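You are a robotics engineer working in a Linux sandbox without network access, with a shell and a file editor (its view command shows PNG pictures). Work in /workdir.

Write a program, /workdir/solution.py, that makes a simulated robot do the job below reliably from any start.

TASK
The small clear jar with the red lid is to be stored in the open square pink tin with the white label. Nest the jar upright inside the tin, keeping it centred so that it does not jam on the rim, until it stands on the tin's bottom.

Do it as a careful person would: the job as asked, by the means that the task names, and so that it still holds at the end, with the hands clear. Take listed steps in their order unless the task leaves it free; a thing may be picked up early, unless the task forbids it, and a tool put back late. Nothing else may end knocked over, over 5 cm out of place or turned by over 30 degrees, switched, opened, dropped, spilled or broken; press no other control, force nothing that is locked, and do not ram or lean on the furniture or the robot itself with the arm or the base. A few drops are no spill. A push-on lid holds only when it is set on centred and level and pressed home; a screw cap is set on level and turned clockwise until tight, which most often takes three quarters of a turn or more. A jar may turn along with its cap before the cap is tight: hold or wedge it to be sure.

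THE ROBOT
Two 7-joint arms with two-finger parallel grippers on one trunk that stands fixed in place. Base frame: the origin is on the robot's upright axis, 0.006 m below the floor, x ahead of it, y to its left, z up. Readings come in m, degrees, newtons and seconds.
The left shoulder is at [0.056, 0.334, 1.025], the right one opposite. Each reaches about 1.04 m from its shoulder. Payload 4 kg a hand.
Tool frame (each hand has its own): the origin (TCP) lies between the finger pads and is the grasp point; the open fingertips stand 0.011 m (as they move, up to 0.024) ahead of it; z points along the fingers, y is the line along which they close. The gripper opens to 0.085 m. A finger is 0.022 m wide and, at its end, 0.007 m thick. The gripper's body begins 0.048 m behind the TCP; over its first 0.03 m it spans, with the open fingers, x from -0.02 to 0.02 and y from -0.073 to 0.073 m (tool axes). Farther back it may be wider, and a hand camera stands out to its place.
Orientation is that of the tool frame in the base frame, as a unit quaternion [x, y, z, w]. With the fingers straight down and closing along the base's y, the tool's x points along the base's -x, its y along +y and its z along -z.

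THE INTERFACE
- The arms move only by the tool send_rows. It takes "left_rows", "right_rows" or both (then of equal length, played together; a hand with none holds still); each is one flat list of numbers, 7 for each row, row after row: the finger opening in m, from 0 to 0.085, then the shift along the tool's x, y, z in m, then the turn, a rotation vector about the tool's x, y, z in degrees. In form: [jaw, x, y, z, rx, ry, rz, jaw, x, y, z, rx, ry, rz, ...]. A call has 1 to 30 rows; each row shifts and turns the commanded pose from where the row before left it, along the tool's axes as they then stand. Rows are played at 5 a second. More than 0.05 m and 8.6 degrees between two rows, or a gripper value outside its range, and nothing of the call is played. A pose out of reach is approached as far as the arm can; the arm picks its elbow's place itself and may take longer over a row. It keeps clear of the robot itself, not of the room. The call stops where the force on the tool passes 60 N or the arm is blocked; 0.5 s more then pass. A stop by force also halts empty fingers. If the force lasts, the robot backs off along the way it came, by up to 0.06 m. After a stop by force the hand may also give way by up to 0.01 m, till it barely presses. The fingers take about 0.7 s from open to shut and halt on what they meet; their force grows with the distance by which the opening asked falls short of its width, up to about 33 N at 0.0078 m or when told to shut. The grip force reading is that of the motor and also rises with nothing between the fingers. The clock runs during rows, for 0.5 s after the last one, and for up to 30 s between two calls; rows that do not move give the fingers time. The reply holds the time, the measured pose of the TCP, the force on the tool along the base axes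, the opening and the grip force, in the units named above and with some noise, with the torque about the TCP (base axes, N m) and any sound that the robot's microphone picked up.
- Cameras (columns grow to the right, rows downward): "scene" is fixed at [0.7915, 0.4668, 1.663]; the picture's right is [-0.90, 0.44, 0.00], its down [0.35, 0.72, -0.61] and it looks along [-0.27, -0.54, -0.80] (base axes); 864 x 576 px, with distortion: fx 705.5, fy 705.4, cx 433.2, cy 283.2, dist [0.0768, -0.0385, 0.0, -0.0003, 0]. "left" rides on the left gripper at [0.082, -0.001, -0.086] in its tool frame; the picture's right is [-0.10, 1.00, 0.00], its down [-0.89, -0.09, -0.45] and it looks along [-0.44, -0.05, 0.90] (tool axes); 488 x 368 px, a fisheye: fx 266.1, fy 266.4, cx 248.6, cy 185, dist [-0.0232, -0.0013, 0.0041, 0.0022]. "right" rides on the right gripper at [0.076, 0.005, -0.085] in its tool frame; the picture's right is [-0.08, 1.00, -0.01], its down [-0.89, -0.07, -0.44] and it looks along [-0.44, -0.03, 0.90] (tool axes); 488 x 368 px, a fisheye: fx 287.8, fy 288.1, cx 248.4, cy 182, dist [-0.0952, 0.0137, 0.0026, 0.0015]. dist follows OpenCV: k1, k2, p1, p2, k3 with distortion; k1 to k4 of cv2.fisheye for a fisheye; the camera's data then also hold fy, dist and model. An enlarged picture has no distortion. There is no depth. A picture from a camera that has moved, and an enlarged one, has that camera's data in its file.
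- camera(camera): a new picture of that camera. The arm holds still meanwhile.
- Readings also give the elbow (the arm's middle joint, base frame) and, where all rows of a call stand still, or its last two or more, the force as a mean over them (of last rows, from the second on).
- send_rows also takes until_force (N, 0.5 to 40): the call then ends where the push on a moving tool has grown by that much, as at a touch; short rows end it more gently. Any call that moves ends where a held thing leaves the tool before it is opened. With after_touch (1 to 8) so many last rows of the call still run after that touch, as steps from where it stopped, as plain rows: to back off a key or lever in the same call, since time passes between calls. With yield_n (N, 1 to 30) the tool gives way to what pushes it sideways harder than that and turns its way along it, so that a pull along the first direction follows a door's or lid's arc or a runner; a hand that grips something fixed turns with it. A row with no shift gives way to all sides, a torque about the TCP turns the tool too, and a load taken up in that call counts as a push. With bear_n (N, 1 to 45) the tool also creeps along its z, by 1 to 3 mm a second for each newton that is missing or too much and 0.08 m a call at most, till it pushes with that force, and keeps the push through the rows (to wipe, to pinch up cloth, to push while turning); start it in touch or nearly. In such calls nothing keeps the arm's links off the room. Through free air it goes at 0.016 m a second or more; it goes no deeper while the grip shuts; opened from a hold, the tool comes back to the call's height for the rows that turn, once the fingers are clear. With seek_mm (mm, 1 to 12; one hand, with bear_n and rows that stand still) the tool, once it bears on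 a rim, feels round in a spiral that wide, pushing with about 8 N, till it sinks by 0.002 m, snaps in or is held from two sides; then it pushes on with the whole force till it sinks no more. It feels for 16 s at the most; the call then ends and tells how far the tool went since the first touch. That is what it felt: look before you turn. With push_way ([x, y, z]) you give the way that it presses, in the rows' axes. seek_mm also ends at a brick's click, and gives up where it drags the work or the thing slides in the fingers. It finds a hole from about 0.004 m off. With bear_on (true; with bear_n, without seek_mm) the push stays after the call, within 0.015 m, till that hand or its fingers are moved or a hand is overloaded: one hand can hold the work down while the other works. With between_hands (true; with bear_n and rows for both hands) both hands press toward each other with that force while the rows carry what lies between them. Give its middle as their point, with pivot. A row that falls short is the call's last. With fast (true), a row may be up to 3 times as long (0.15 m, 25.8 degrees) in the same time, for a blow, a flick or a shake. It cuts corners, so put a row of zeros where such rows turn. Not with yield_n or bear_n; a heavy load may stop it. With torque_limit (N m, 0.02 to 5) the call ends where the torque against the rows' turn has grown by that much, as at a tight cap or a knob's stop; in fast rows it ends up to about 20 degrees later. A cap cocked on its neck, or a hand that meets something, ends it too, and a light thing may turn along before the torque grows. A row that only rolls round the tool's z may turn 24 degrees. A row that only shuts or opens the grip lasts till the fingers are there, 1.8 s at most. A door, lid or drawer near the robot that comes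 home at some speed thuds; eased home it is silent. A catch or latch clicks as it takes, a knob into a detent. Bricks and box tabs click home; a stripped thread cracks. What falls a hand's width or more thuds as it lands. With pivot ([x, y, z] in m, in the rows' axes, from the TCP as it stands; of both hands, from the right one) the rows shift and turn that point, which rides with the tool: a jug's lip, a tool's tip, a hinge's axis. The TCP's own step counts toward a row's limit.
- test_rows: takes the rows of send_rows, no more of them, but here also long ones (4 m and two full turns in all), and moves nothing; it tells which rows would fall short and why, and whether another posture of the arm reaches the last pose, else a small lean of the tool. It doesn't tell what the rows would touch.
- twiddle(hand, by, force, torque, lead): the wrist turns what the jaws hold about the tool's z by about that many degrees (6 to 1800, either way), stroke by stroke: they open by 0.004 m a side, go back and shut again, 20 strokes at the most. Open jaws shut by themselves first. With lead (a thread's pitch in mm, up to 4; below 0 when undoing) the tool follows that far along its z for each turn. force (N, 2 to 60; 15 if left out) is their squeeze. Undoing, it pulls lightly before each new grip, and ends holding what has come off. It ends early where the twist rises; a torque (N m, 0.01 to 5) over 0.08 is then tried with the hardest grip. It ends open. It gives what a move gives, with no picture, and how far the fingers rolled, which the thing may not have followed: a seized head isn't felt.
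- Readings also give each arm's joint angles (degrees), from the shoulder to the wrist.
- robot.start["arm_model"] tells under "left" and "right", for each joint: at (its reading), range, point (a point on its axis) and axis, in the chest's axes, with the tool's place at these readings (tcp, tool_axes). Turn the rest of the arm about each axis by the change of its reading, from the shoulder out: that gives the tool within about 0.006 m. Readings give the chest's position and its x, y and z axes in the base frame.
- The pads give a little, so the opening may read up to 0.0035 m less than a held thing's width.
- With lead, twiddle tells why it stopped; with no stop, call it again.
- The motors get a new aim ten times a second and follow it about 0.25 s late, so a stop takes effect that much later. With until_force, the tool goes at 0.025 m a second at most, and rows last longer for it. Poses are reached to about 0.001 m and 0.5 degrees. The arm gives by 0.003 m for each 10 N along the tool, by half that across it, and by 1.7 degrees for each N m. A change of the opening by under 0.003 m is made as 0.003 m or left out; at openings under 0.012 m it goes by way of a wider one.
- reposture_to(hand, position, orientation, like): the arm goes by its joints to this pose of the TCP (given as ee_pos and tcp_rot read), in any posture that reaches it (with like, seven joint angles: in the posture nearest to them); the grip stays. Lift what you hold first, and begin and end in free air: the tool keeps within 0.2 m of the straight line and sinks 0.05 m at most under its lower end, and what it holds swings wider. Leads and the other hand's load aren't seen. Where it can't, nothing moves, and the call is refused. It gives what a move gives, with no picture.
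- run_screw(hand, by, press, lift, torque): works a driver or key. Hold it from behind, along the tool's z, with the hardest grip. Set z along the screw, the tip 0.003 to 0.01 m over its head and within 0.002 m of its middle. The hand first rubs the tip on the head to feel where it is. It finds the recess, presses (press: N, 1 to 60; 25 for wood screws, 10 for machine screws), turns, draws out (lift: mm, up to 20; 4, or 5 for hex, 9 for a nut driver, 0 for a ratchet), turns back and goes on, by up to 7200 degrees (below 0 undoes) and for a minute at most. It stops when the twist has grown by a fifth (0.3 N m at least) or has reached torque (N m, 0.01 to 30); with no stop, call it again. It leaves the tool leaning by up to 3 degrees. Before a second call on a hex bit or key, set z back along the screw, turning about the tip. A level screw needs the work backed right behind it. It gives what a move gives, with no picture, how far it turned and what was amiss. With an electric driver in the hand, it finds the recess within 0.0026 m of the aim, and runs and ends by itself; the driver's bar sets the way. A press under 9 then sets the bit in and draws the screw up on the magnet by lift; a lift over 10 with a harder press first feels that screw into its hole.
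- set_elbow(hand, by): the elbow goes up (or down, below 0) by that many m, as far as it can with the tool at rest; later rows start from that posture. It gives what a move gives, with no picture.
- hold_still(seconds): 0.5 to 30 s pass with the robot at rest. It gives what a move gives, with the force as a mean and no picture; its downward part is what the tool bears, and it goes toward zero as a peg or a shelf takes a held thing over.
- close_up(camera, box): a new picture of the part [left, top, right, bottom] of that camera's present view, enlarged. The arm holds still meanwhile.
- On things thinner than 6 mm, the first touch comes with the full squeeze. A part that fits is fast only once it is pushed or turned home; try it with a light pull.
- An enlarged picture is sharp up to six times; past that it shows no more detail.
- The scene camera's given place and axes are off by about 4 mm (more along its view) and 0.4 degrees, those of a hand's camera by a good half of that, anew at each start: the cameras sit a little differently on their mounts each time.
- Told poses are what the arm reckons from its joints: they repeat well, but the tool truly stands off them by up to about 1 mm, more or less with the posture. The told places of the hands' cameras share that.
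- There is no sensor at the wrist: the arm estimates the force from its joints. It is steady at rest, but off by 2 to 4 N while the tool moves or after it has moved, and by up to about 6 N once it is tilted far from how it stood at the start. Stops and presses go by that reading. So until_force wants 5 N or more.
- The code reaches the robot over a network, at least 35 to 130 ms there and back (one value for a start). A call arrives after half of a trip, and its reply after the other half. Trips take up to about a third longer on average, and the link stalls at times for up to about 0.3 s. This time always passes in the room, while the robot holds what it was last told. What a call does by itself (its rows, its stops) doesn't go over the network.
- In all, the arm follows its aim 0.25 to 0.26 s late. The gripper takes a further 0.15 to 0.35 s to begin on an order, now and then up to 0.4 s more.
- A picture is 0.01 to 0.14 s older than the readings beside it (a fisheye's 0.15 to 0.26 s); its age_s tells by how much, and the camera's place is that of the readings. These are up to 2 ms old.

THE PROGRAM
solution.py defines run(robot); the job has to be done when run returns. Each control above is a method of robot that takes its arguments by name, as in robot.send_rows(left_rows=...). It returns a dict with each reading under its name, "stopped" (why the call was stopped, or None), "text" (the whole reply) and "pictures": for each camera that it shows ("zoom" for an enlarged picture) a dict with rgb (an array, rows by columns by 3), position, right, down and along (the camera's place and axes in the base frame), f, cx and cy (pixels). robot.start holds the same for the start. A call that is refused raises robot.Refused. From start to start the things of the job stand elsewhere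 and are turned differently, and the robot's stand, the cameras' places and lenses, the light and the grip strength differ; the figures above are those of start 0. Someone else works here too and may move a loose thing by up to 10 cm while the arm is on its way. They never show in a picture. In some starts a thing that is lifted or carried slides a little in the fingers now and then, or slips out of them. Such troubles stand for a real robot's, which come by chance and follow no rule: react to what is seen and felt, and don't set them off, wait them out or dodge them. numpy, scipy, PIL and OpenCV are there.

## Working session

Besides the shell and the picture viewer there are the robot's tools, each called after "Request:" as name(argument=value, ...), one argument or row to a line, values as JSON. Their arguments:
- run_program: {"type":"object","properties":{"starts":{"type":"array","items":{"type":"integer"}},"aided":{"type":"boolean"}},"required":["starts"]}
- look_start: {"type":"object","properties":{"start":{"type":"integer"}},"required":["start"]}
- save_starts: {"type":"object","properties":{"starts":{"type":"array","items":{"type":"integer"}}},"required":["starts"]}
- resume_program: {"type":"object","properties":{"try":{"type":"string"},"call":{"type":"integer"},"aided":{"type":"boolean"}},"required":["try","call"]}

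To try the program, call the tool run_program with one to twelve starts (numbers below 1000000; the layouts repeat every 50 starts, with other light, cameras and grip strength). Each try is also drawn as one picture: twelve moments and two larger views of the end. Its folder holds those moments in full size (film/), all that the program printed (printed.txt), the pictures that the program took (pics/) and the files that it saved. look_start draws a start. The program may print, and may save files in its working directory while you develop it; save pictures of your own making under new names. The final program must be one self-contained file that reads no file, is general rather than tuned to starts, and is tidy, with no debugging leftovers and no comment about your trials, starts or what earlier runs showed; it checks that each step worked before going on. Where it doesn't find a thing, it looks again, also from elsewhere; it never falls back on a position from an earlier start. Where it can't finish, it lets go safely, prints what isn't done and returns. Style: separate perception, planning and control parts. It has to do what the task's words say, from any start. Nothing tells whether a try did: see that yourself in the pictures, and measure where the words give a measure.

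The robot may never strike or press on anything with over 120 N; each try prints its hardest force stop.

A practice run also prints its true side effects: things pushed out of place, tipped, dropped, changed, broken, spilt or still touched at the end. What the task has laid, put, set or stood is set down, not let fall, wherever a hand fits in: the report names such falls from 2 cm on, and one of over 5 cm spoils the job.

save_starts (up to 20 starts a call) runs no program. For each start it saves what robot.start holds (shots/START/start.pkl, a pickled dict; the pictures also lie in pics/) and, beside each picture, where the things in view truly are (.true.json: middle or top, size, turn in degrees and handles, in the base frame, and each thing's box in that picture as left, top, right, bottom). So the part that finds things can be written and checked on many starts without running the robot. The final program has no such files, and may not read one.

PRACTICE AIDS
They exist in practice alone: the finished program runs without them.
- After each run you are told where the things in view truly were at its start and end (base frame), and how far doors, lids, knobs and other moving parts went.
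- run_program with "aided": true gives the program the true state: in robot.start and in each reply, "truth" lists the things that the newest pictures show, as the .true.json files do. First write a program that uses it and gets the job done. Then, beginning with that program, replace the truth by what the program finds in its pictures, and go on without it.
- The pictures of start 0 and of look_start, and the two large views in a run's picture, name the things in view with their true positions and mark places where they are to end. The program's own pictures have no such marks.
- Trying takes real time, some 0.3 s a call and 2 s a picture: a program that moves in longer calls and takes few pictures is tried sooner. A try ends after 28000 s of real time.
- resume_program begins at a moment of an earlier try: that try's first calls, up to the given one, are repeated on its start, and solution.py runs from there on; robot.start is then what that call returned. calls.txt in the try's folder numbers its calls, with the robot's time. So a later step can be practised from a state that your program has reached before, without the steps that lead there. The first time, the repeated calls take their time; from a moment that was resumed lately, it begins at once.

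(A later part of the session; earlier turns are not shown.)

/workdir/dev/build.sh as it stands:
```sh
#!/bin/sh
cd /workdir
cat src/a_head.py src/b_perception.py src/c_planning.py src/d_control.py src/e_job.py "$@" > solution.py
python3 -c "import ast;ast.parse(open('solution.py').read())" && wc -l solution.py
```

```bash
cd /workdir && cat src/e_job.py; cat dev/spy.py dev/fresh.py dev/lay.py
```

```text
# ---------------------------------------------------------------------------
# The job
# ---------------------------------------------------------------------------

class Setback(Exception):
    """A step did not work. The job frees its hand, looks at things anew and tries again."""


class Job:
    def __init__(self, robot):
        self.robot = robot
        self.world = World()
        self.arm, self.idle = Arm(robot, "left"), Arm(robot, "right")
        self.lean = EASY_LEAN
        self.width = None       # of the jar, where it is held
        self.foot = None        # middle of the jar's base in tool axes, while it is held
        self.jar_axis = None    # from the lid to the base, in tool axes
        self.aloft = False      # the held jar hangs free, neither standing nor down in the tin

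    def run(self):
        patience = PATIENCE
        while True:
            try:
                self.attempt()
                print("Done: the jar stands upright on the tin's bottom.")
                return
            except (Setback, self.robot.Refused) as setback:
                print(f"Setback: {setback}.")
                patience -= 1 if self.foot is not None else 3
                with suppress(self.robot.Refused):
                    self.free_hand()
                if patience <= 0:
                    print(f"Not done: the jar does not stand in the tin, as {setback}.")
                    return

    def attempt(self):
        world = self.world
        self.locate()
        for _ in range(3):
            if world.jar.lying:
                self.stand_up()
                self.locate()
        if world.jar.lying:
            raise Setback("the jar lies on its side")
        if not world.jar_is_sunk():
            self.grasp()
            if world.jar_is_over_tin():
                self.check_upright()
            else:
                self.carry()
            self.enter_tin()
            self.lower()
            self.release()
        self.seat()
        self.rise()

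    # Moving about

    def posts(self, arm):
        """The tall things that this arm has to go round."""
        other = self.idle if arm is self.arm else self.arm
        return [*self.world.posts(), Post(other.tcp + 0.4 * UP, 0.07, 0.04)]

    def go(self, goal, arm=None):
        """Moves an empty hand above all the low things and round the tall ones."""
        arm = arm or self.arm
        low_things = Post(self.world.clutter_height() * UP, np.inf, 0.015)
        way = arm.planner.route(arm.pose, goal, [*self.posts(arm), low_things])
        if way is None:
            raise Setback("the hand has no clear way")
        if not arm.follow(way, TRAVEL_SPEED):
            raise Setback("the hand was held up on its way")

    def rise(self):
        """Takes the hand straight up, clear of the things."""
        rise = self.world.clutter_height() + 0.09 - self.arm.pose[2]
        if rise > 0:
            self.arm.move(raised(self.arm.pose, rise), LIFT_SPEED)

    def draw_in(self, arm):
        """Takes a hand back to its shoulder and straightens the arm, which if twisted runs into a joint's end."""
        goal = arm.planner.drawn_in(0.0)
        try:
            self.go(goal, arm)
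        except Setback:
            arm.move(raised(arm.pose, max(goal[2] - arm.pose[2], 0)), LIFT_SPEED)
        if arm.tcp[2] > goal[2] - 0.08:
            with suppress(self.robot.Refused):
                arm.untwist()

    def vantage(self, target, distance, heading):
        return self.arm.planner.vantage(target, distance, heading, self.lean, self.posts(self.arm))

    def plan(self, step):
        """The poses of a planner's step, for where the things now stand."""
        cost, poses = step(self.world.jar, self.world.tin, self.lean, self.posts(self.arm))
        if cost >= IMPOSSIBLE:
            raise Setback("the hand cannot get at the things as they stand")
        return poses

    # Finding and measuring

    def scene(self):
        return View(self.robot.camera(camera="scene")["pictures"]["scene"])

    def locate(self):
        self.survey()
        if not self.world.jar_is_over_tin():
            self.lean = self.choose_arm(Planner.lean)[1]
            self.measure_tin()
        self.measure_jar()

    def survey(self):
        """Finds the things roughly, from further places if need be."""
        for lookout in [None, *LOOKOUTS]:
            if lookout is not None:
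                target = np.array([*lookout, self.world.counter])
                self.ready_arms([target])
                self.go(self.vantage(target, 0.5, bearing(target - self.arm.planner.shoulder)))
            missing = self.world.survey([self.scene(), self.arm.look(), self.idle.look()])
            if not missing:
                return
        raise Setback(f"no {' and no '.join(missing)} is to be seen")

    def choose_arm(self, step):
        """Readies the arm for which a planner's step costs less, and returns what the step gives for it."""
        world = self.world
        plans = {arm: step(arm.planner, world.jar, world.tin, world.posts()) for arm in (self.arm, self.idle)}
        if plans[self.idle][0] < plans[self.arm][0]:
            self.arm, self.idle = self.idle, self.arm
        self.ready_arms([world.jar.top, world.tin.top])
        return plans[self.arm]

    def ready_arms(self, targets):
        """Parks the idle arm away from the targets and gives the working one a plain posture."""
        parking = self.idle.planner.parking(self.robot.start["pictures"]["scene"]["position"], targets)
        if abs(self.idle.direction - parking[3]) > 115 * DEG:
            self.draw_in(self.idle)
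        try:
            self.go(parking, self.idle)
        except Setback:
            self.draw_in(self.arm)
            self.draw_in(self.idle)
            self.go(parking, self.idle)
        if self.arm.is_twisted():
            self.draw_in(self.arm)

    def watch(self, name, vantage):
        """Measures a thing from vantage(), going after it if it was moved: (camera place, Thing)."""
        for _ in range(4):
            expected = self.world.things[name]
            self.go(vantage())
            view = self.arm.look()
            self.world.add_views([view])
            rough = self.world.spot(name, view) or self.world.spot(name, self.scene())
            if rough is None:
                break
            if level_distance(rough.top, expected.top) < 0.03:
                exact = rough if rough.lying else self.fit(name, view, rough)
                if exact:
                    self.world.things[name] = exact
                    return view.position, exact
        self.world.forget(name)
        raise Setback(f"the {name} is not where it seemed to be")

    def fit(self, name, view, rough):
        """The thing placed exactly in an enlarged part of the hand's view; or None."""
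        box = view.box_around(rough.top, 0.06)
        return box and FITS[name](self.arm.look_closely(box), rough)

    def measure(self, name, vantage):
        """Two looks from different distances give a thing's place and its size."""
        for _ in range(3):
            thing = triangulate([self.watch(name, partial(vantage, distance)) for distance in (FAR, NEAR)])
            if thing:
                self.world.note_measured(name, thing)
                return
        self.world.forget(name)
        raise Setback(f"two looks at the {name} disagree")

    def measure_tin(self):
        def vantage(distance):
            poses = self.arm.planner.nesting(world.jar, world.tin, self.lean, self.posts(self.arm))[1]
            return self.vantage(world.tin.top, distance, poses[0, 3])

        world = self.world
        self.measure("tin", vantage)

    def measure_jar(self):
        """Ends with the hand over the lid, ready to take it, unless the jar lies or is down in the tin."""
        def vantage(distance):
            if world.jar_is_sunk() or world.jar.lying:
                return self.vantage(np.array([*world.jar.top[:2], world.tin.top[2]]), distance, self.arm.pose[3])
            self.lean = self.arm.planner.lean(world.jar, world.tin, self.posts(self.arm))[1]
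            if distance == NEAR:
                return self.plan(self.arm.planner.grasp)[0]
            poses = self.arm.planner.grasp(world.jar, world.tin, self.lean, self.posts(self.arm))[1]
            return self.vantage(world.jar.top, distance, poses[0, 3])

        world = self.world
        self.measure("jar", vantage)

    def check_tin(self, view):
        """Makes sure that the view does not show the tin at another place."""
        tin = self.world.seen("tin", view)
        if tin and level_distance(tin.top, self.world.tin.top) > 0.035:
            self.world.things["tin"] = tin
            raise Setback("the tin has been moved")

    def lid_at(self, top):
        """The lid as the hand sees it from close by, about at this place."""
        lid = self.fit("jar", self.arm.look(), replace(self.world.jar, top=top))
        if lid is None or np.linalg.norm(lid.top - top) > PINCH_DEPTH:
            raise Setback("the lid is not where it belongs at the fingers")
        return lid

    def find_foot(self):
        """The held jar may have slid in the fingers. Returns by how much."""
        before = self.foot
        self.foot = self.arm.to_tool(self.lid_at(self.arm.to_base(before - self.jar_axis)).top) + self.jar_axis
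        return np.linalg.norm(self.foot - before)

    # Handling the jar

    def take_hold(self, radius, foot):
        """Shuts the fingers on a part of the jar with this nominal radius."""
        self.width, self.foot, self.aloft = 2 * radius * self.world.jar.scale, foot, False
        self.arm.set_jaw(0.0)
        self.check_grip()

    def holds_jar(self):
        return abs(self.arm.opening - self.width) < 0.005

    def check_grip(self):
        if not self.holds_jar():
            raise Setback("the jar is not in the fingers")

    def take_along(self, poses, speed):
        arrived = self.arm.follow(poses, speed)
        self.check_grip()
        if not arrived:
            raise Setback("the hand was held up with the jar")

    def stand_up(self):
        """Takes a jar that has fallen over by its body, and sets it on bare counter: upright, or at least handier."""
        cost, (pick, *way, put) = self.choose_arm(partial(Planner.righting, hazard_at=self.world.hazards()))
        if cost >= IMPOSSIBLE:
            raise Setback("the jar lies where no hand can stand it up")
        arm, jar = self.arm, self.world.jar
        self.go(raised(pick, TIN_HEIGHT))
        if not arm.feel(pick, FEEL_SPEED):
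            raise Setback("the fingers did not get round the lying jar")
        self.take_hold(JAR_RADIUS, arm.to_tool(jar.top - JAR_HEIGHT * jar.axis))
        self.take_along(way, CARRY_SPEED)
        arm.feel(raised(put, -0.01), CREEP_SPEED)
        self.release()
        self.rise()

    def grasp(self):
        arm, jar = self.arm, self.world.jar
        for gap in (PINCH_DEPTH + 0.005, 0.0):
            if not arm.feel(raised(grasp_poses(jar, arm.pose[3], self.lean)[1], gap), FEEL_SPEED):
                raise Setback("the fingers did not get round the lid")
            jar = self.lid_at(jar.top)
        arm.move(shifted(arm.pose, jar.top - arm.to_base(pinch_point(self.lean))), FEEL_SPEED)
        self.jar_axis = -jar.scale * JAR_HEIGHT * UP @ arm.axes
        self.take_hold(LID_RADIUS, pinch_point(self.lean) + self.jar_axis)

    def carry(self):
        """Takes the jar low over the counter to beside the tin, then up and over its mouth."""
        arm, world = self.arm, self.world
        over = self.plan(arm.planner.nesting)[0]
        lifted = raised(arm.pose, max(CARRY_HEIGHT - self.clearance(), 0.01))
        way = arm.planner.carry(lifted, over, world.tin, self.posts(arm), world.hazards())
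        if way is None:
            raise Setback("the jar has no clear way to the tin")
        self.check_tin(self.scene())
        self.take_along([lifted], LIFT_SPEED)
        self.aloft = True
        self.take_along(way, CARRY_SPEED)
        self.check_tin(self.scene())
        if self.find_foot() > PINCH_DEPTH / 2:
            raise Setback("the jar has slid too far in the fingers")
        over = pose_at(self.foot, world.tin.top + RIM_GAP * UP, *over[3:])
        self.take_along([raised(arm.pose, over[2] - arm.pose[2])], CARRY_SPEED)
        self.take_along([over], CARRY_SPEED)
        self.check_tin(self.scene())

    def check_upright(self):
        """A jar in the tin's mouth is askew if its lid is off the middle. It is lifted out, to be stood up first."""
        if level_distance(self.arm.to_base(self.foot), self.world.tin.top) > 0.004:
            self.take_along([raised(self.arm.pose, max(self.depth(), 0))], FEEL_SPEED)
            self.aloft = True
            raise Setback("the jar sits askew in the tin's mouth")

    def clearance(self):
        """How far the held jar's base is above the counter."""
        return self.arm.to_base(self.foot)[2] - self.world.counter

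    def depth(self):
        """How far the held jar's base is below the tin's rim."""
        return self.world.tin.top[2] - self.arm.to_base(self.foot)[2]

    def enter_tin(self):
        """Gets the jar's base through the tin's neck, where it passes only upright and at certain turns."""
        arm = self.arm
        self.find_foot()
        sag = arm.to_base(self.foot) - arm.pose[:3] - tool_axes(arm.pose) @ self.foot
        mouth, heading, lean = self.world.tin.top - sag, *arm.pose[3:5]
        for twist in TWISTS:
            passes = partial(self.passes_neck, mouth, heading + twist)
            if passes(lean) or (not self.aloft and self.rock(passes, lean)):
                return
        raise Setback("the jar catches on the tin's rim")

    def passes_neck(self, mouth, heading, lean):
        """Eases the jar off what it touches, turns it like this and feels down into the mouth."""
        arm = self.arm
        clear = mouth - max(-0.006, self.depth() - 0.004) * UP
        self.take_along([pose_at(self.foot, clear, *arm.pose[3:])], FEEL_SPEED)
        self.take_along([pose_at(self.foot, clear, heading, lean)], FEEL_SPEED)
        passed = arm.feel(raised(arm.pose, self.depth() - NECK_END), CREEP_SPEED, [TOUCH_FORCE])
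        self.check_grip()
        if not passed:
            self.find_foot()
        self.aloft = self.depth() < NECK_START
        return passed

    def rock(self, passes, lean):
        """A jar that wedges in the neck hangs askew. It is leant the way that lets it deeper."""
        step = ROCK
        for _ in range(ROCKS):
            before, lean = self.depth(), lean + step
            if passes(lean):
                return True
            if self.depth() < before:
                step = -step
        return False

    def lower(self):
        """Lowers the jar until the fingers meet the tin's corners."""
        def fingers_at(height):
            return raised(arm.pose, self.world.tin.top[2] + height - arm.to_base(fingertip(TIP_ON_LID))[2])

        arm = self.arm
        went_down = arm.feel(fingers_at(0.004), FEEL_SPEED, [TOUCH_FORCE, TOUCH_FORCE, PUSH_FORCE])
        self.check_grip()
        if not went_down:
            raise Setback("the jar sticks on its way down")
        met_nothing = arm.feel(fingers_at(-0.018), CREEP_SPEED, [TOUCH_FORCE])
        self.check_grip()
        if met_nothing:
            raise Setback("the fingers did not meet the tin")

    def release(self):
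        """Opens just enough to free the lid, so that the fingers do not wedge in the tin."""
        self.world.jar_left_at(self.arm.to_base(self.foot))
        self.foot = None
        self.arm.set_jaw(min(self.arm.opening + RELEASE_GAP, JAW_OPEN))
        self.arm.move(raised(self.arm.pose, 0.06), LIFT_SPEED)
        self.arm.set_jaw(JAW_OPEN)

    def seat(self):
        """Makes sure that the jar is down: by sight, or else by a push with the fingertips."""
        arm, world = self.arm, self.world
        self.go(self.vantage(world.tin.top, NEAR, arm.pose[3]))
        view = arm.look()
        lid = self.fit("jar", view, world.jar)
        if lid is None:
            raise Setback("the lid is not to be seen in the tin")
        world.things["jar"] = lid
        rim = self.fit("tin", view, replace(world.tin, top=np.array([*lid.top[:2], world.tin.top[2]])))
        if not (rim and world.jar_is_sunk()):
            raise Setback("the jar is not down in the tin")
        if world.jar.top[2] < world.nested_height() + 0.003:
            return
        tip = fingertip(TIP_WHEN_SHUT)
        over = pose_at(tip, world.jar.top + 0.015 * UP, *arm.pose[3:])
        arm.set_jaw(0.0)
        self.go(raised(over, 0.03))
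        arm.move(over, LIFT_SPEED)
        arm.feel(raised(over, world.nested_height() - world.jar.top[2] - 0.023), CREEP_SPEED, [PUSH_FORCE])
        reached = arm.to_base(tip)[2]
        if reached > world.nested_height() + 0.004:
            raise Setback("the jar sticks above the tin's bottom")

    def free_hand(self):
        """Sets a held jar down, on bare counter if it hangs free, and lifts the open hand."""
        if self.foot is not None:
            if not (self.aloft and self.set_aside()):
                self.touch_down()
            self.release()
        self.rise()
        self.arm.set_jaw(JAW_OPEN)

    def set_aside(self):
        """Stands the held jar on the counter, at another spot if it does not get down at one."""
        arm, world = self.arm, self.world
        height, hazard_at, spots = arm.pose[2] + RIM_GAP, world.hazards(), []
        while self.holds_jar() and len(spots) < 6:
            arm.move(raised(arm.pose, height - arm.pose[2]), LIFT_SPEED)
            spots.append(arm.planner.resting(arm.pose, self.clearance(), world.tin, self.posts(arm), hazard_at, spots))
            if arm.move(spots[-1], LIFT_SPEED) and self.touch_down():
                return True
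        return False

    def touch_down(self):
        """Lowers the held jar until it stands on something. True if that is the counter."""
        if self.holds_jar():
            self.arm.feel(raised(self.arm.pose, -0.008 - self.clearance()), FEEL_SPEED)
        return self.clearance() < PINCH_DEPTH


def run(robot):
    Job(robot).run()


# ---- development logging ----
import pickle, time, traceback
np.set_printoptions(precision=1, suppress=True, linewidth=200)
import builtins
TRACE = open('trace.txt', 'w'); OUT = []
def print(*a, **k):
    builtins.print(*a, **k, file=TRACE, flush=True)
    line = ' '.join(map(str, a))
    if line.startswith(('Done', 'Not done')) or '**' in line: OUT.append(line.strip()[:70])
    if line.startswith('Setback'):
        j = JOB[0]; OUT.append(f"{NOW[0]:.0f}s {STEP[-1] if STEP else ''}:{line[9:45]}" + (f" h={1000*(j.arm.to_base(j.foot)[2]-j.world.counter):.0f} r={1000*level_distance(j.arm.to_base(j.foot), j.world.tin.top):.0f}" if j.foot is not None else '')); STEP.clear()
STEP = []; HELD = []
K = {}; LOG = []; NOW = [0.0]; LAST = {}
def top_of(n):
    t = K[{'jar': 'trim jar', 'tin': 'tea tin'}[n]]; return np.array([*t['centre'][:2], t['foot_top_z'][1]])
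class Spy:
    def __init__(s, r):
        s.r = r; s.start = r.start; s.Refused = r.Refused; s.note(r.start); s.st = r.start
    def note(s, rep):
        NOW[0] = rep.get('t', NOW[0])
        for t in rep.get('truth') or []:
            o = K.get(t['name'])
            if o and 'centre' in t and t['name'] != 'enamel mug' and (t['name'] != 'trim jar' or not HELD) and np.linalg.norm(np.subtract(o['centre'], t['centre'])) > 0.004:
                print(f"   ** t={NOW[0]} {t['name']} moved {1000*np.subtract(t['centre'], o['centre'])} since t={LAST[t['name']]}")
            K[t['name']] = t; LAST[t['name']] = NOW[0]
    def __getattr__(s, n):
        def call(**k):
            rep = getattr(s.r, n)(**k); s.note(rep)
            if rep.get('pictures'): LOG.append((n, k, rep, {a: b for a, b in s.st.items() if a not in ('pictures', 'truth')}, dict(K)))
            else: s.st = rep
            if JOB[0] and JOB[0].foot is not None: HELD.append(1)
            if n == 'send_rows':
                h = 'left' if 'left_rows' in k else 'right'
                extra = [l.split(';')[0].replace('the force on the tool changed by as much as was asked', 'force') for l in rep['text'].split('\n') if not l.startswith(('t:', 'left_', 'right_', 'chest', 'left joints', 'right joints'))]
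                if extra: print(f"   t={NOW[0]} F={rep[h+'_contact_force']} o={rep[h+'_opening']}", ' | '.join(extra)[:200])
            return rep
        return call
def traced(name, after=None):
    old = getattr(Job, name)
    def new(self, *a, **k):
        STEP.append(name); r = old(self, *a, **k); STEP.pop()
        try: print(f"t={NOW[0]} {name}", after(self, r, *a) if after and (K or name in ('choose_arm',)) else '')
        except Exception as e: print(name, 'trace failed', repr(e))
        return r
    setattr(Job, name, new)
def err(n, t): return f"{n} err {1000*(t.top-top_of(n))} s={t.scale:.4f}" + (f" yaw {wrap(t.yaw/DEG-K['tea tin']['yaw'],90):.1f}" if n == 'tin' else f" tilt {K['trim jar']['tilt']}")
traced('survey', lambda j, r: err('jar', j.world.jar) + ' ' + err('tin', j.world.tin) + f" flask {j.world.flask is not None and 100*j.world.flask[:2]} {K.get('flask cup', {}).get('centre')}")
traced('choose_arm', lambda j, r, s: f"{j.arm.hand} cost {r[0]:.1f} park {j.idle.pose[3]/DEG:.0f}")
traced('fit', lambda j, r, n, *a: err(n, r) if r else 'FAILED')
traced('measure', lambda j, r, n, *a: err(n, j.world.things[n]) + f" cam {j.arm.camera_score:.2f} {1000*j.arm.camera_shift}")
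traced('find_foot', lambda j, r: f"off {1000*Rotation.from_rotvec([0,-j.lean,0]).inv().apply(j.foot-j.jar_axis-pinch_point(j.lean))} lean {j.lean/DEG:.0f} o={j.arm.opening} g={j.arm.reading[j.arm.hand+'_grasp_force']} q={j.arm.reading[j.arm.hand+'_joint angles']}")
traced('draw_in', lambda j, r, a: f'{a.hand} {a.joints/DEG} {a.pose[3]/DEG:.0f}')
traced('grasp'); traced('carry'); traced('release')
traced('enter_tin', lambda j, r: f"depth {1000*j.depth():.1f} offdiag {wrap(j.arm.pose[3]/DEG-K['tea tin']['yaw']-45,90):.0f}")
def fall(j, r):
    j.arm.look()
    return f"depth {1000*j.depth():.1f} FALL {1000*(K['trim jar']['foot_top_z'][0]-K['tea tin']['foot_top_z'][0]-0.004):.0f}"
traced('lower', fall)
traced('seat', lambda j, r: f"over nested {1000*(j.world.jar.top[2]-j.world.nested_height()):.1f}")
_feel = Arm.feel
def feel(self, *a, **k):
    r = _feel(self, *a, **k)
    if JOB[0].foot is not None and not r:
        d = JOB[0].depth(); self.robot.camera(camera=self.hand); J, T = K['trim jar'], K['tea tin']
        R = Rotation.from_rotvec(-self.pose[3]*UP); w = JOB[0].world
        print(f"      felt at depth {1000*d:.1f} true {1000*(T['centre'][2]+.0565-J['centre'][2]+.0475):.0f} off {R.apply(1000*np.subtract(J['centre'], T['centre']))[:2]} jar-hand {R.apply(1000*(J['centre']-self.to_base(JOB[0].foot)))[:2]} tin-est {R.apply(1000*(T['centre']-w.tin.top))[:2]} tilt {J['tilt']} {T.get('tilt')} relyaw {(J['yaw']-T['yaw'])%18:.0f} tinyaw {T['yaw']} head {self.pose[3]/DEG:.1f} lean {self.pose[4]/DEG:.1f}")
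    return r
Arm.feel = feel
JOB = [None]
_aim = Arm._aim_at_reading
def aim(self, h):
    if hasattr(self, 'pose') and not self.reading.get('stopped'): print(f"      re-aim, tracking error {1000*(self.tcp-self.pose[:3])} q={self.joints/DEG}")
    _aim(self, h)
Arm._aim_at_reading = aim
_carry = Planner.carry
def carry(self, start, over, tin, posts, hz):
    way = _carry(self, start, over, tin, posts, hz); w = JOB[0].world
    c = (w.jar.top+w.tin.top)/2; st = np.arange(-.36, .36, .003); plane = np.stack(np.broadcast_arrays(c[0]-st[:, None], c[1]-st, w.counter), axis=-1)
    im = w.views[0].sample(w.views[0].rgb, plane)[..., ::-1]*0.7; im[..., 2] += 50*hz(plane); im = im.clip(0, 255).astype(np.uint8).copy()
    px = lambda p: (int((c[1]-p[1]+.36)/.003), int((c[0]-p[0]+.36)/.003))
    if way is not None: cv2.polylines(im, [np.array([px(p) for p in (start, *way, over)])], False, (0, 255, 255), 1); cv2.circle(im, px(way[-1]), 11, (0, 255, 255))
    cv2.imwrite(f'map{int(NOW[0]):04d}.png', im); return way
Planner.carry = carry
def run(robot):
    t0 = time.process_time()
    try:
        JOB[0] = Job(Spy(robot)); JOB[0].run()
    finally:
        pickle.dump(LOG, open('log.pkl', 'wb')); builtins.print(' | '.join(OUT))
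import sys
COV = set()
def _line(code, n):
    if code.co_filename.endswith('solution.py'): COV.add(n)
    return sys.monitoring.DISABLE
sys.monitoring.use_tool_id(1, 'cov'); sys.monitoring.register_callback(1, sys.monitoring.events.LINE, _line); sys.monitoring.set_events(1, sys.monitoring.events.LINE)
_run0 = run
def run(robot):
    try: _run0(robot)
    finally: open('cov.txt', 'w').write(' '.join(map(str, sorted(COV))))
_init = Job.__init__
def init(self, robot):
    _init(self, robot); robot.start['pictures'] = robot.camera(camera='scene')['pictures']
    for a in (self.arm, self.idle): a._aim_at_reading(a.direction)
Job.__init__ = init

# ---- development injection: lay the jar on its side first ----
def lying_err(j):
    t = j.world.jar; return f"lying={t.lying} yaw {t.yaw/DEG:.0f} centre err {1000*(t.top-.0475*t.axis-K['trim jar']['centre'])} q={j.arm.joints/DEG}"
traced('locate', lambda j, r: lying_err(j))
traced('take_hold', lambda j, r, *a: f"o={j.arm.opening} pose {j.arm.pose[3:]/DEG} q={j.arm.joints/DEG}")
_release = Job.release
def release(self):
    self.arm.look(); self.scene(); print(f"      before release tilt {K['trim jar']['tilt']} z {1000*(K['trim jar']['centre'][2]-K['tea tin']['foot_top_z'][0]):.0f} pose {self.arm.pose[3:]/DEG} q={self.arm.joints/DEG}"); _release(self)
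Job.release = release
def stood(j, r):
    j.scene(); OUT.append(f"STOOD {K['trim jar']['tilt']}"); return f"tilt {K['trim jar']['tilt']}"
traced('stand_up', stood)
_run = Job.run
def lay(self):
    rng = np.random.default_rng(int(1e4*abs(self.robot.start['left_ee_pos'][0]))); w = self.world
    for _ in range(4):
        try:
            self.locate(); arm = self.arm; hz = w.hazards(); posts = [*self.posts(arm), Post(w.tin.top, TIN_RADIUS, .04)]
            if w.jar.lying: break
            g0 = grasp_poses(w.jar, arm.pose[3], self.lean)[1]
            best = None
            for i in range(3000):
                s = rng.choice([1, -1]); d = (rng.normal(size=3)*.06+rng.uniform(0, .7)*(w.tin.top-w.jar.top))*[1, 1, 0]; p = w.jar.top+d
                h = bearing(p-arm.planner.shoulder)+rng.uniform(-100, 100)*DEG; a = level(h)*-s; e = p+.09*a
                lean = min(self.lean+s*52*DEG, 82*DEG)
                if abs(lean-self.lean) < 44*DEG: continue
                foot = pinch_point(self.lean)-JAR_HEIGHT*UP@tool_axes(g0)
                g = pose_at(foot, np.array([*p[:2], w.counter+.028]), h, lean)
                c = max(hz(p), hz(e), hz(p+.13*a)/3, .12)+10*(min(level_distance(x, y) for x in (e, p) for y in (w.tin.top, w.flask)) < .11)
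                if best and c >= best[0]: continue
                c += 10*(arm.planner.strain(np.array([*np.linspace(raised(g0, .045), raised(g, .04), 10), g]), posts, True).max() > 1.5)
                if not best or c < best[0]: best = c, d, s, h, lean, g, p
            i, d, s, h, lean, g, p = best; d = 100*d
            if i > .6: OUT.append('not laid'); break
            print('lay', i, d, s, h/DEG, lean/DEG)
            self.grasp(); self.take_along([raised(arm.pose, .045), raised(g, .04)], CARRY_SPEED); arm.feel(raised(g, -.003), FEEL_SPEED)
            self.foot = None; arm.set_jaw(JAW_OPEN); self.robot.hold_still(seconds=1); self.rise()
            b = arm.pose.copy(); b[4] = self.lean; arm.move(b, TRAVEL_SPEED)
            w.jar_left_at(p); self.scene(); OUT.append(f"LAID {K['trim jar']['tilt']}")
            if K['trim jar']['tilt'] > 60: break
        except Setback as e:
            print('prelude', e); self.free_hand()
    STEP.clear(); _run(self)
Job.run = lay
```

Request:
resume_program(
  try="048_start369",
  call=67,
  aided=true,
)

```text
start 369: the program ran to its end; ended at 385 s after 255 calls; force stops 0; side effects: none; picture: runs/050_start369/film.png
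truly, at the start (base frame, m): trim jar middle [0.684, 0.16, 0.841], turned -85.0 degrees; tea tin middle [0.802, -0.133, 0.85], turned 145.0 degrees
truly, at the end (base frame, m): trim jar middle [0.808, -0.132, 0.945], turned -110.0 degrees; tea tin middle [0.803, -0.132, 0.85], turned 145.0 degrees
truly, parts that move: kettle lid turns from 0 (shut) to 82 (open) degrees: -0 at the start, -0 to -0 on the way, -0 at the end
123s survey:no tin is to be seen. | 165s survey:no tin is to be seen. | 209s survey:no tin is to be seen. | 252s survey:no tin is to be seen. | 296s survey:no tin is to be seen. | 338s survey:no tin is to be seen. | 382s survey:no tin is to be seen. | Not done: the jar does not stand in the tin, as no tin is to be seen.
```

```bash
cd /workdir && cat runs/048_start369/trace.txt | cut -c1-220 | head -80; sed -n 55,80p runs/048_start369/calls.txt | cut -c1-160
```

```text
t=2.8 survey jar err [ 2.8 -3.9  6. ] s=1.0000 tilt 0 tin err [ 1.5 -3.   6. ] s=1.0000 yaw -1.0 flask [85.8 12. ] None
t=12.6 choose_arm right cost 0.0 park 55
t=19.7 fit tin err [ 1.4  0.3 -0.7] s=1.0000 yaw -0.1
t=23.4 fit tin err [ 0.7  0.3 -0.2] s=1.0000 yaw -0.1
t=23.4 measure tin err [0.7 0.3 0.4] s=0.9966 yaw -0.1 cam 0.83 [ 0.5  0.4 -1.9]
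t=27.4 fit jar err [ 1.4 -0.1 -0.5] s=1.0000 tilt 0
t=30.9 fit jar err [ 0.8 -0.4  0.1] s=1.0000 tilt 0
t=30.9 measure jar err [ 1.  -0.3  0.8] s=0.9959 tilt 0 cam 0.83 [ 0.5  0.4 -1.9]
t=34.9 fit jar err [ 0.9 -0.5  0.6] s=0.9959 tilt 0
t=38.3 fit jar err [ 0.8 -0.4  0.5] s=0.9959 tilt 0
t=41.0 grasp 
t=52.7 fit jar err [ 0.1 -1.   0.8] s=0.9959 tilt 1
t=52.7 find_foot off [ 0.2  0.4 -0.1] lean 27 o=0.0573 g=30.6 q=[48.6, 50.1, 54.1, 72.8, -27.3, 51.7, -27.8]
t=57.0 carry 
t=58.3 fit jar err [ 0.3 -0.7  0.6] s=0.9959 tilt 1
t=58.3 find_foot off [ 0.4  0.5 -0.2] lean 27 o=0.0573 g=30.3 q=[28.6, 50.0, 37.7, 45.4, -31.9, 64.4, 8.4]
   t=63.0 F=[-2.6, 0.9, -2.9] o=0.0573 stopped in row 10 (right hand): force
      felt at depth 5.1 true 6 off [0. 0.] jar-hand [-0.8 -0.1] tin-est [-0.8 -0.1] tilt 1 0 relyaw 12 tinyaw 145.0 head 10.3 lean 27.0
t=64.2 fit jar err [ 1.1 -0.2  1. ] s=0.9959 tilt 1
t=64.2 find_foot off [ 0.5  0.3 -0.3] lean 27 o=0.0573 g=30.6 q=[29.0, 50.5, 36.9, 48.5, -31.9, 60.9, 9.2]
   t=68.1 F=[-1.6, -0.7, -2.3] o=0.0573 stopped in row 7 (right hand): force
      felt at depth 4.3 true 5 off [0. 0.] jar-hand [-1.1  0.4] tin-est [0.4 0.7] tilt 0 0 relyaw 15 tinyaw 145.0 head 13.7 lean 27.2
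t=69.2 fit jar err [ 0.8 -0.5  0.5] s=0.9959 tilt 0
t=69.2 find_foot off [0.4 0.6 0.1] lean 27 o=0.0573 g=30.3 q=[28.0, 50.2, 35.1, 48.7, -31.9, 60.5, 13.1]
Setback: PERCHED.
   t=70.8 F=[-1.1, -1.7, -0.1] o=0.0573 stopped in row 4 (right hand): force
   t=72.0 F=[0.4, 0.6, 0.5] o=0.0573 stopped in row 3 (right hand): force
      felt at depth 5.1 true 5 off [0. 0.] jar-hand [-0.8  0.8] tin-est [0.4 0.7] tilt 1 0 relyaw 15 tinyaw 145.0 head 13.7 lean 27.0
t=77.1 release 
t=80.6 survey jar err [  11.3   42.5 -108.8] s=0.9959 tilt 9 tin err [-0.3 -0.7  0.4] s=0.9966 yaw -0.1 flask [87.4 11.2] [0.873, 0.12, 1.026]
t=82.3 choose_arm right cost 103.7 park 55
t=85.3 fit tin err [ 0.2 -0.8  5.7] s=0.9966 yaw 0.2
t=89.4 fit FAILED
t=92.2 fit FAILED
t=94.9 fit FAILED
t=97.8 fit FAILED
Setback: the tin is not where it seemed to be.
Setback: no tin is to be seen.
      re-aim, tracking error [-0.1  0.1  0. ] q=[  4.2  -2.4   4.8  81.5   0.3 100.7   0.8]
t=149.6 draw_in right [  4.2  -2.4   4.8  81.5   0.3 100.7   0.8] 0
Setback: no tin is to be seen.
      re-aim, tracking error [ 0.4  0.2 -0.5] q=[ -6.9  -2.   -5.6  81.3  -0.1 100.6   1.1]
t=190.2 draw_in right [ -6.9  -2.   -5.6  81.3  -0.1 100.6   1.1] -0
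Setback: no tin is to be seen.
      re-aim, tracking error [-0.1 -0.5  0.1] q=[ -8.7  -1.7  -7.   80.8  -0.4 101.2   1.8]
t=233.0 draw_in right [ -8.7  -1.7  -7.   80.8  -0.4 101.2   1.8] 0
Setback: no tin is to be seen.
      re-aim, tracking error [-0.3  0.7  0.7] q=[ -8.9  -2.2  -7.5  81.2  -0.2 100.6   1.2]
t=275.5 draw_in right [ -8.9  -2.2  -7.5  81.2  -0.2 100.6   1.2] -0
Setback: no tin is to be seen.
      re-aim, tracking error [ 0.1 -0.2 -0.1] q=[  0.7  -2.1   1.5  81.3   0.4 100.9   0.6]
t=316.5 draw_in right [  0.7  -2.1   1.5  81.3   0.4 100.9   0.6] -0
Setback: no tin is to be seen.
Not done: the jar does not stand in the tin, as no tin is to be seen.
55 66.1 s send_rows
56 68.1 s send_rows
57 68.2 s camera
58 69.2 s hold_still
59 69.3 s camera
60 69.4 s close_up
61 70.8 s send_rows
62 72.0 s send_rows
63 72.1 s camera
64 73.7 s send_rows
65 75.5 s send_rows
66 77.1 s send_rows
67 78.2 s send_rows
68 78.3 s camera
69 79.4 s hold_still
70 79.5 s camera
71 80.6 s hold_still
72 80.7 s camera
73 82.3 s send_rows
74 84.3 s send_rows
75 85.3 s hold_still
76 85.4 s camera
77 85.7 s close_up
78 88.3 s send_rows
79 89.4 s hold_still
80 89.5 s camera
```

View /workdir/runs/050_start369/film.png

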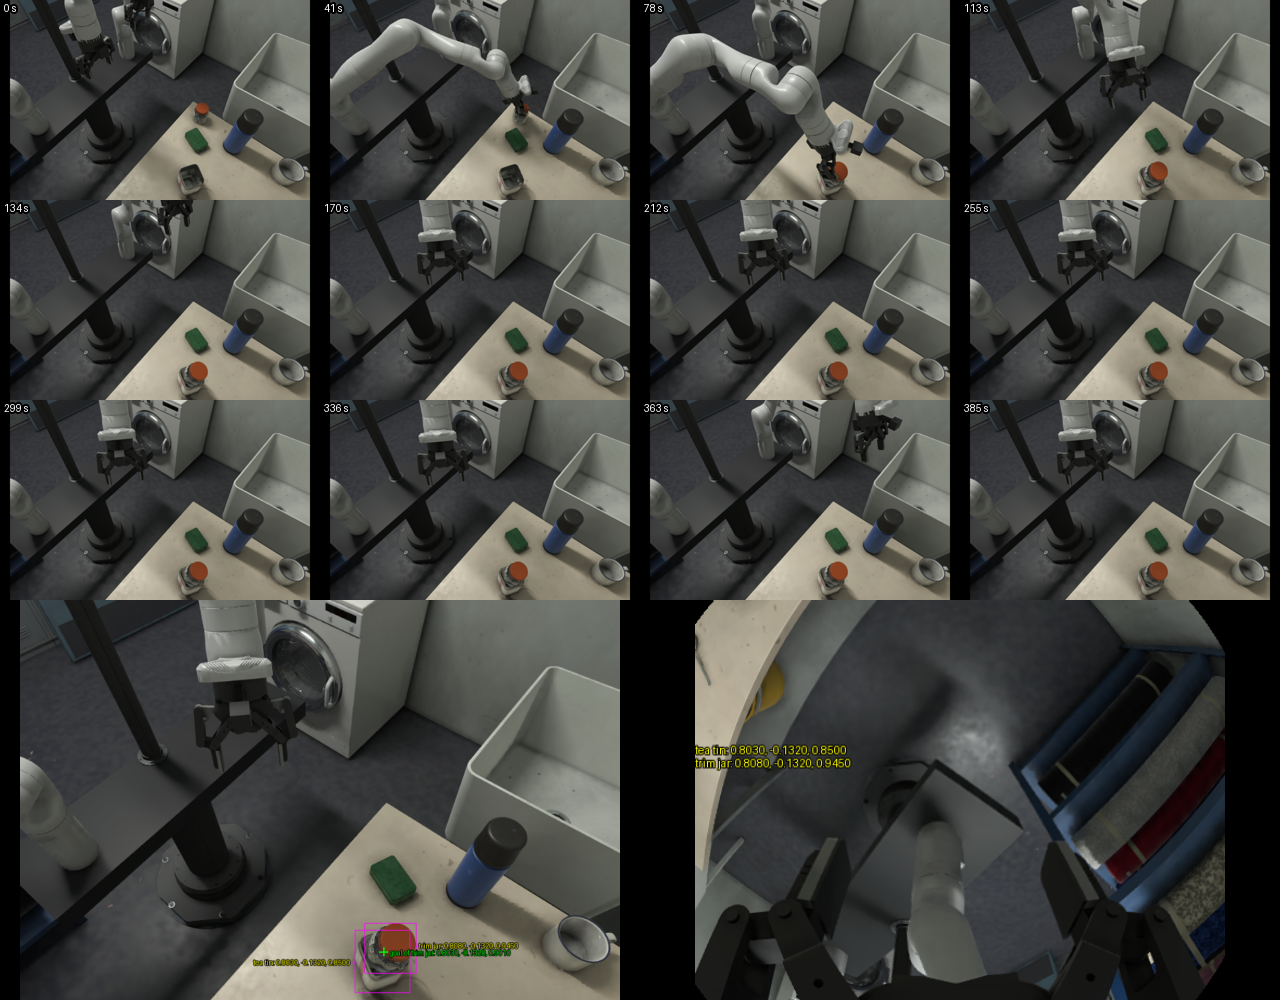

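```bash
cd /workdir && cat dev/perch.py && sh dev/build.sh dev/spy.py dev/perch.py
```

```text
_pn = Job.passes_neck
def pn(self, *a):
    """test: leave the jar perched on the ledge"""
    r = _pn(self, *a)
    if not r and not hasattr(self, 'once') and abs((K['trim jar']['yaw']-K['tea tin']['yaw']) % 18 - 9) > 4:
        self.once = 1; self.aloft = False
        raise Setback('PERCHED')
    return r
Job.passes_neck = pn
1478 solution.py
```

Request:
run_program(
  starts=[369,357,367,372],
  aided=true,
)

```text
start 369: the program ran to its end; ended at 135 s after 128 calls; force stops 0; side effects: none; picture: runs/051_start369/film.png
truly, at the start (base frame, m): trim jar middle [0.684, 0.16, 0.841], turned -85.0 degrees; tea tin middle [0.802, -0.133, 0.85], turned 145.0 degrees
truly, at the end (base frame, m): trim jar middle [0.801, -0.132, 0.845], turned -114.0 degrees; tea tin middle [0.801, -0.132, 0.85], turned 147.0 degrees; sponge middle [0.733, 0.044, 0.81]; lid middle [0.9, -0.276, 0.803], turned -36.0 degrees; flask cup middle [0.873, 0.12, 1.026], turned -26.0 degrees; vacuum flask middle [0.873, 0.12, 0.92], turned -26.0 degrees; teaspoon middle [0.748, -0.399, 0.801], turned -31.0 degrees; enamel mug middle [1.137, -0.193, 0.834], turned 67.0 degrees; enamel mug middle [1.15, -0.062, 0.834], turned 34.0 degrees
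truly, parts that move: kettle lid turns from 0 (shut) to 82 (open) degrees: -0 at the start, -0 to -0 on the way, -0 at the end
69s enter_tin:PERCHED. h=107 r=1 | Done: the jar stands upright on the tin's bottom.

start 357: the program ran to its end; ended at 243 s after 195 calls; force stops 0; side effects: none; picture: runs/051_start357/film.png
truly, at the start (base frame, m): trim jar middle [0.769, 0.286, 0.849], turned 171.0 degrees; tea tin middle [0.824, 0.062, 0.858], turned 170.0 degrees
truly, at the end (base frame, m): trim jar middle [0.779, 0.046, 0.853], turned 124.0 degrees; tea tin middle [0.779, 0.046, 0.858], turned 169.0 degrees; flask cup middle [0.846, 0.204, 1.034], turned 2.0 degrees; vacuum flask middle [0.846, 0.204, 0.928], turned 2.0 degrees; sponge middle [0.7, 0.183, 0.818]; lid middle [0.913, -0.164, 0.811], turned -31.0 degrees; teaspoon middle [0.821, -0.269, 0.809], turned 50.0 degrees; enamel mug middle [1.054, 0.011, 0.842], turned 130.0 degrees
truly, parts that move: kettle lid turns from 0 (shut) to 82 (open) degrees: -0 at the start, -0 to -0 on the way, -0 at the end
** t=32.0 tea tin moved [-47. -18.   0.] since t=27.5 | 87s enter_tin:PERCHED. h=107 r=0 | 119s :the jar sits askew in the tin's mout h=112 r=9 | Done: the jar stands upright on the tin's bottom.

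start 367: the program ran to its end; ended at 95 s after 72 calls; force stops 0; side effects: none; picture: runs/051_start367/film.png
truly, at the start (base frame, m): trim jar middle [0.725, 0.254, 0.84], turned 151.0 degrees; tea tin middle [0.833, -0.034, 0.849], turned -179.0 degrees
truly, at the end (base frame, m): trim jar middle [0.832, -0.033, 0.844], turned 118.0 degrees; tea tin middle [0.832, -0.033, 0.849], turned -178.0 degrees; sponge middle [0.795, 0.154, 0.809]; flask cup middle [0.971, 0.242, 1.024], turned -53.0 degrees; lid middle [0.972, -0.127, 0.801], turned -25.0 degrees; vacuum flask middle [0.971, 0.242, 0.919], turned -53.0 degrees; teaspoon middle [0.878, -0.198, 0.799], turned -17.0 degrees; enamel mug middle [1.156, 0.194, 0.832], turned 41.0 degrees
Done: the jar stands upright on the tin's bottom.

start 372: the program ran to its end; ended at 202 s after 174 calls; force stops 0; side effects: tea tin was pushed out of place; picture: runs/051_start372/film.png
truly, at the start (base frame, m): trim jar middle [0.892, 0.114, 0.849], turned -107.0 degrees; tea tin middle [0.675, 0.055, 0.858], turned -107.0 degrees
truly, at the end (base frame, m): trim jar middle [0.722, 0.132, 0.853], turned -103.0 degrees; tea tin middle [0.721, 0.132, 0.858], turned -111.0 degrees; sponge middle [0.743, 0.255, 0.817]; flask cup middle [0.971, 0.224, 1.033], turned -27.0 degrees; vacuum flask middle [0.971, 0.224, 0.928], turned -27.0 degrees; lid middle [0.953, -0.113, 0.81], turned -23.0 degrees
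62s enter_tin:PERCHED. h=108 r=0 | ** t=92.0 tea tin moved [1. 0. 9.] since t=90.7 | 92s :the jar sits askew in the tin's mout h=113 r=9 | ** t=93.1 tea tin moved [ 0. -1. 18.] since t=92.0 | ** t=96.1 tea tin moved [101. 100.  -1.] since t=93.1 | ** t=98.7 tea tin moved [  3.   1. -25.] since t=96.1 | ** t=101.3 tea tin moved [-1. -1. 26.] since t=100.0 | ** t=103.7 tea tin moved [-100.   41.    0.] since t=101.3 | ** t=103.7 sponge moved [-2.  7.  0.] since t=101.3 | ** t=106.2 tea tin moved [  0.   0. -27.] since t=103.7 | ** t=108.8 tea tin moved [-1. -1. 26.] since t=107.6 | ** t=112.5 tea tin moved [ 47. -62. -26.] since t=108.8 | Done: the jar stands upright on the tin's bottom.
```

```bash
cd /workdir && cat runs/051_start372/trace.txt | cut -c1-220 | sed -n 12,70p; echo; cat runs/051_start369/trace.txt | cut -c1-220 | sed -n 26,70p
```

```text
t=49.7 fit jar err [-0.5 -0.6 -0.8] s=0.9997 tilt 0
t=49.7 find_foot off [-0.3  0.  -0.7] lean 39 o=0.0569 g=37.7 q=[-8.8, 51.6, -32.9, 66.0, -4.8, 40.2, 52.4]
t=54.0 carry 
t=55.3 fit jar err [-0.   0.  -0.7] s=0.9997 tilt 0
t=55.3 find_foot off [-0.2  0.2 -0.7] lean 39 o=0.0569 g=37.5 q=[-8.8, 38.9, -36.5, 74.9, -7.1, 43.7, 49.7]
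   t=60.5 F=[-0.6, 1.8, 1.3] o=0.0569 stopped in row 10 (left hand): force
      felt at depth 5.1 true 6 off [0.5 0.9] jar-hand [0.3 1.4] tin-est [-0.5  0.1] tilt 0 0 relyaw 4 tinyaw -107.0 head -61.3 lean 38.8
t=61.7 fit jar err [-0.7 -0.6 -1. ] s=0.9997 tilt 0
t=61.7 find_foot off [-0.2  0.1 -0.5] lean 39 o=0.0569 g=37.3 q=[-8.9, 40.3, -36.5, 77.2, -7.0, 40.4, 50.7]
Setback: PERCHED.
   t=63.3 F=[0.8, 0.1, 0.7] o=0.0569 stopped in row 4 (left hand): force
   t=64.6 F=[0.5, -0.1, 1.2] o=0.0569 stopped in row 3 (left hand): force
      felt at depth 6.1 true 6 off [1.4 0.4] jar-hand [-0.3  0.9] tin-est [-0.5  0.1] tilt 2 0 relyaw 4 tinyaw -107.0 head -61.2 lean 39.0
t=69.7 release 
t=73.5 survey jar err [ 1.8 -4.4 -0.1] s=0.9997 tilt 8 tin err [ 0.2 -0.5 -0.6] s=1.0049 yaw 0.0 flask [96.2 22.4] [0.971, 0.224, 1.033]
t=77.1 fit jar err [ 1.9 -4.7 -2.7] s=0.9997 tilt 8
t=80.5 fit jar err [ 2.4 -5.5 -4.6] s=0.9997 tilt 8
t=80.5 measure jar err [ 2.2 -5.2 -6.3] s=1.0103 tilt 8 cam 0.74 [-5.6 -3.   0.9]
t=84.5 fit jar err [ 2.2 -5.3 -5.5] s=1.0103 tilt 8
t=87.8 fit jar err [ 2.2 -4.8 -4.9] s=1.0103 tilt 8
t=90.7 grasp 
   ** t=92.0 tea tin moved [1. 0. 9.] since t=90.7
Setback: the jar sits askew in the tin's mouth.
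   ** t=93.1 tea tin moved [ 0. -1. 18.] since t=92.0
   ** t=96.1 tea tin moved [101. 100.  -1.] since t=93.1
   ** t=98.7 tea tin moved [  3.   1. -25.] since t=96.1
   t=98.7 F=[0.8, -0.7, -0.9] o=0.0576 stopped in row 10 (left hand): force
   t=100.0 F=[0.8, -0.6, -0.4] o=0.0576 stopped in row 4 (left hand): force
      felt at depth 9.1 true 9 off [ 2.6 -3.2] jar-hand [-2.9  3.9] tin-est [ 52.4 134.6] tilt 7 2 relyaw 5 tinyaw -107.0 head -24.7 lean 24.4
   ** t=101.3 tea tin moved [-1. -1. 26.] since t=100.0
   ** t=103.7 tea tin moved [-100.   41.    0.] since t=101.3
   ** t=103.7 sponge moved [-2.  7.  0.] since t=101.3
   ** t=106.2 tea tin moved [  0.   0. -27.] since t=103.7
   t=106.2 F=[-1.2, -1.2, 0.0] o=0.0576 stopped in row 10 (left hand): force
   t=107.6 F=[0.1, -1.0, -0.2] o=0.0576 stopped in row 4 (left hand): force
      felt at depth 9.1 true 9 off [ 3.5 -2.8] jar-hand [-3.5  3.4] tin-est [-55.9 128.9] tilt 8 1 relyaw 5 tinyaw -108.0 head -24.6 lean 24.4
   ** t=108.8 tea tin moved [-1. -1. 26.] since t=107.6
   ** t=112.5 tea tin moved [ 47. -62. -26.] since t=108.8
   t=120.9 F=[-0.1, -0.9, -1.5] o=0.0576 stopped in row 5 (left hand): force
   t=122.1 F=[-0.1, -1.6, -0.8] o=0.0576 stopped in row 2 (left hand): force
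      felt at depth 112.0 true 111 off [ 85.  -51.3] jar-hand [-2.   2.6] tin-est [12.2 90.7] tilt 6 0 relyaw 9 tinyaw -111.0 head -24.6 lean 23.9
t=127.2 release 
t=132.2 survey jar err [ 0.9 -4.1 -1.1] s=1.0103 tilt 0 tin err [-1.3 -1.5 -0.6] s=1.0049 yaw 3.0 flask [96.2 22.4] [0.971, 0.224, 1.033]
t=133.8 choose_arm left cost 0.3 park -55
t=138.1 fit tin err [-1.1 -0.7 -2.5] s=1.0049 yaw -0.2
t=142.2 fit tin err [-0.8 -0.7 -1.7] s=1.0049 yaw -0.2
t=142.2 measure tin err [-1.  -0.8 -0.7] s=0.9992 yaw -0.2 cam 0.74 [-5.6 -3.   0.9]
t=146.4 fit jar err [ 0.3 -0.5 -4.6] s=1.0103 tilt 0
t=149.9 fit jar err [-0.7 -0.2 -2.1] s=1.0103 tilt 0
t=149.9 measure jar err [-0.2 -0.4  0.2] s=0.9954 tilt 0 cam 0.74 [-5.6 -3.   0.9]
t=153.8 fit jar err [-0.2 -0.6  0.3] s=0.9954 tilt 0
t=157.3 fit jar err [-0.4 -0.6  0.1] s=0.9954 tilt 0
t=160.6 grasp 
t=169.0 fit jar err [-0.8 -0.1 -0. ] s=0.9954 tilt 0
t=169.0 find_foot off [0.8 0.3 0.3] lean 24 o=0.0571 g=37.4 q=[25.1, 49.1, -2.3, 55.1, 11.3, 53.2, -23.7]
t=173.2 carry 
t=174.5 fit jar err [-0.3 -0.4  0.1] s=0.9954 tilt 0
t=174.5 find_foot off [ 0.6 -0.2  0.2] lean 24 o=0.0571 g=36.6 q=[27.5, 42.6, 8.1, 52.2, 11.9, 68.5, -47.9]
   t=179.3 F=[-0.7, -0.2, -1.1] o=0.0571 stopped in row 10 (left hand): force

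   t=70.8 F=[-0.3, -1.7, -0.9] o=0.0573 stopped in row 3 (right hand): force
   t=72.1 F=[0.5, -1.9, 0.0] o=0.0573 stopped in row 4 (right hand): force
      felt at depth 5.9 true 5 off [0. 0.] jar-hand [-0.4  0. ] tin-est [-0.8  0. ] tilt 1 0 relyaw 15 tinyaw 145.0 head 13.8 lean 26.8
t=77.3 release 
t=80.9 survey jar err [2.7 0.7 2.9] s=0.9975 tilt 1 tin err [0.8 0.2 0.9] s=0.9961 yaw -0.1 flask [87.4 11.2] [0.873, 0.12, 1.026]
t=84.5 fit jar err [1.6 0.3 0.2] s=0.9975 tilt 1
t=87.8 fit jar err [1.1 0.4 0.1] s=0.9975 tilt 1
t=87.8 measure jar err [1.2 0.4 0.2] s=0.9971 tilt 1 cam 0.83 [ 0.5  0.4 -1.9]
t=91.8 fit jar err [1.  0.4 0.2] s=0.9971 tilt 1
t=95.0 fit jar err [ 0.8  0.2 -0.3] s=0.9971 tilt 1
t=97.8 grasp 
t=98.9 fit jar err [ 1.1 -0.1 -0.2] s=0.9971 tilt 1
t=98.9 find_foot off [-0.2  0.5 -0.2] lean 30 o=0.0573 g=30.7 q=[27.5, 47.8, 31.8, 54.1, -31.2, 54.5, 16.4]
   t=103.0 F=[-1.1, -2.6, 0.0] o=0.0573 stopped in row 8 (right hand): force
      felt at depth 5.9 true 6 off [ 1.  -0.3] jar-hand [-0.7 -0.1] tin-est [-0.8  0. ] tilt 1 0 relyaw 15 tinyaw 145.0 head 15.4 lean 29.9
t=104.2 fit jar err [ 1.   0.6 -0.4] s=0.9971 tilt 1
t=104.2 find_foot off [ 0.3  0.3 -0. ] lean 30 o=0.0573 g=30.2 q=[27.4, 47.8, 31.5, 54.1, -31.0, 54.2, 16.3]
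   t=108.3 F=[-0.9, -1.4, 0.2] o=0.0573 stopped in row 8 (right hand): force
      felt at depth 6.2 true 5 off [0. 0.] jar-hand [-1.8  0.3] tin-est [-1.8  0.4] tilt 1 0 relyaw 1 tinyaw 145.0 head 18.7 lean 30.1
t=109.5 fit jar err [ 0.9 -0.4 -0.4] s=0.9971 tilt 1
t=109.5 find_foot off [-0.1  0.5 -0. ] lean 30 o=0.0573 g=30.4 q=[25.8, 47.0, 29.2, 55.1, -31.4, 53.5, 20.7]
t=115.1 enter_tin depth 27.5 offdiag -1
      re-aim, tracking error [-0.8  0.1  6.8] q=[ 28.7  50.9  29.5  62.5 -31.4  42.8  14.7]
      felt at depth 83.6 true 83 off [0. 0.] jar-hand [-0.5  0.5] tin-est [-1.6  1.2] tilt 0 0 relyaw 9 tinyaw 148.0 head 11.8 lean 30.0
t=121.7 lower depth 83.6 FALL 25
t=129.4 release 
t=132.9 fit jar err [ 1.2 -0.9 -0.3] s=0.9971 tilt 0
t=132.9 fit tin err [ 0.8 -0.8  0.6] s=0.9961 yaw 0.3
t=132.9 seat over nested -0.9
Done: the jar stands upright on the tin's bottom.
```

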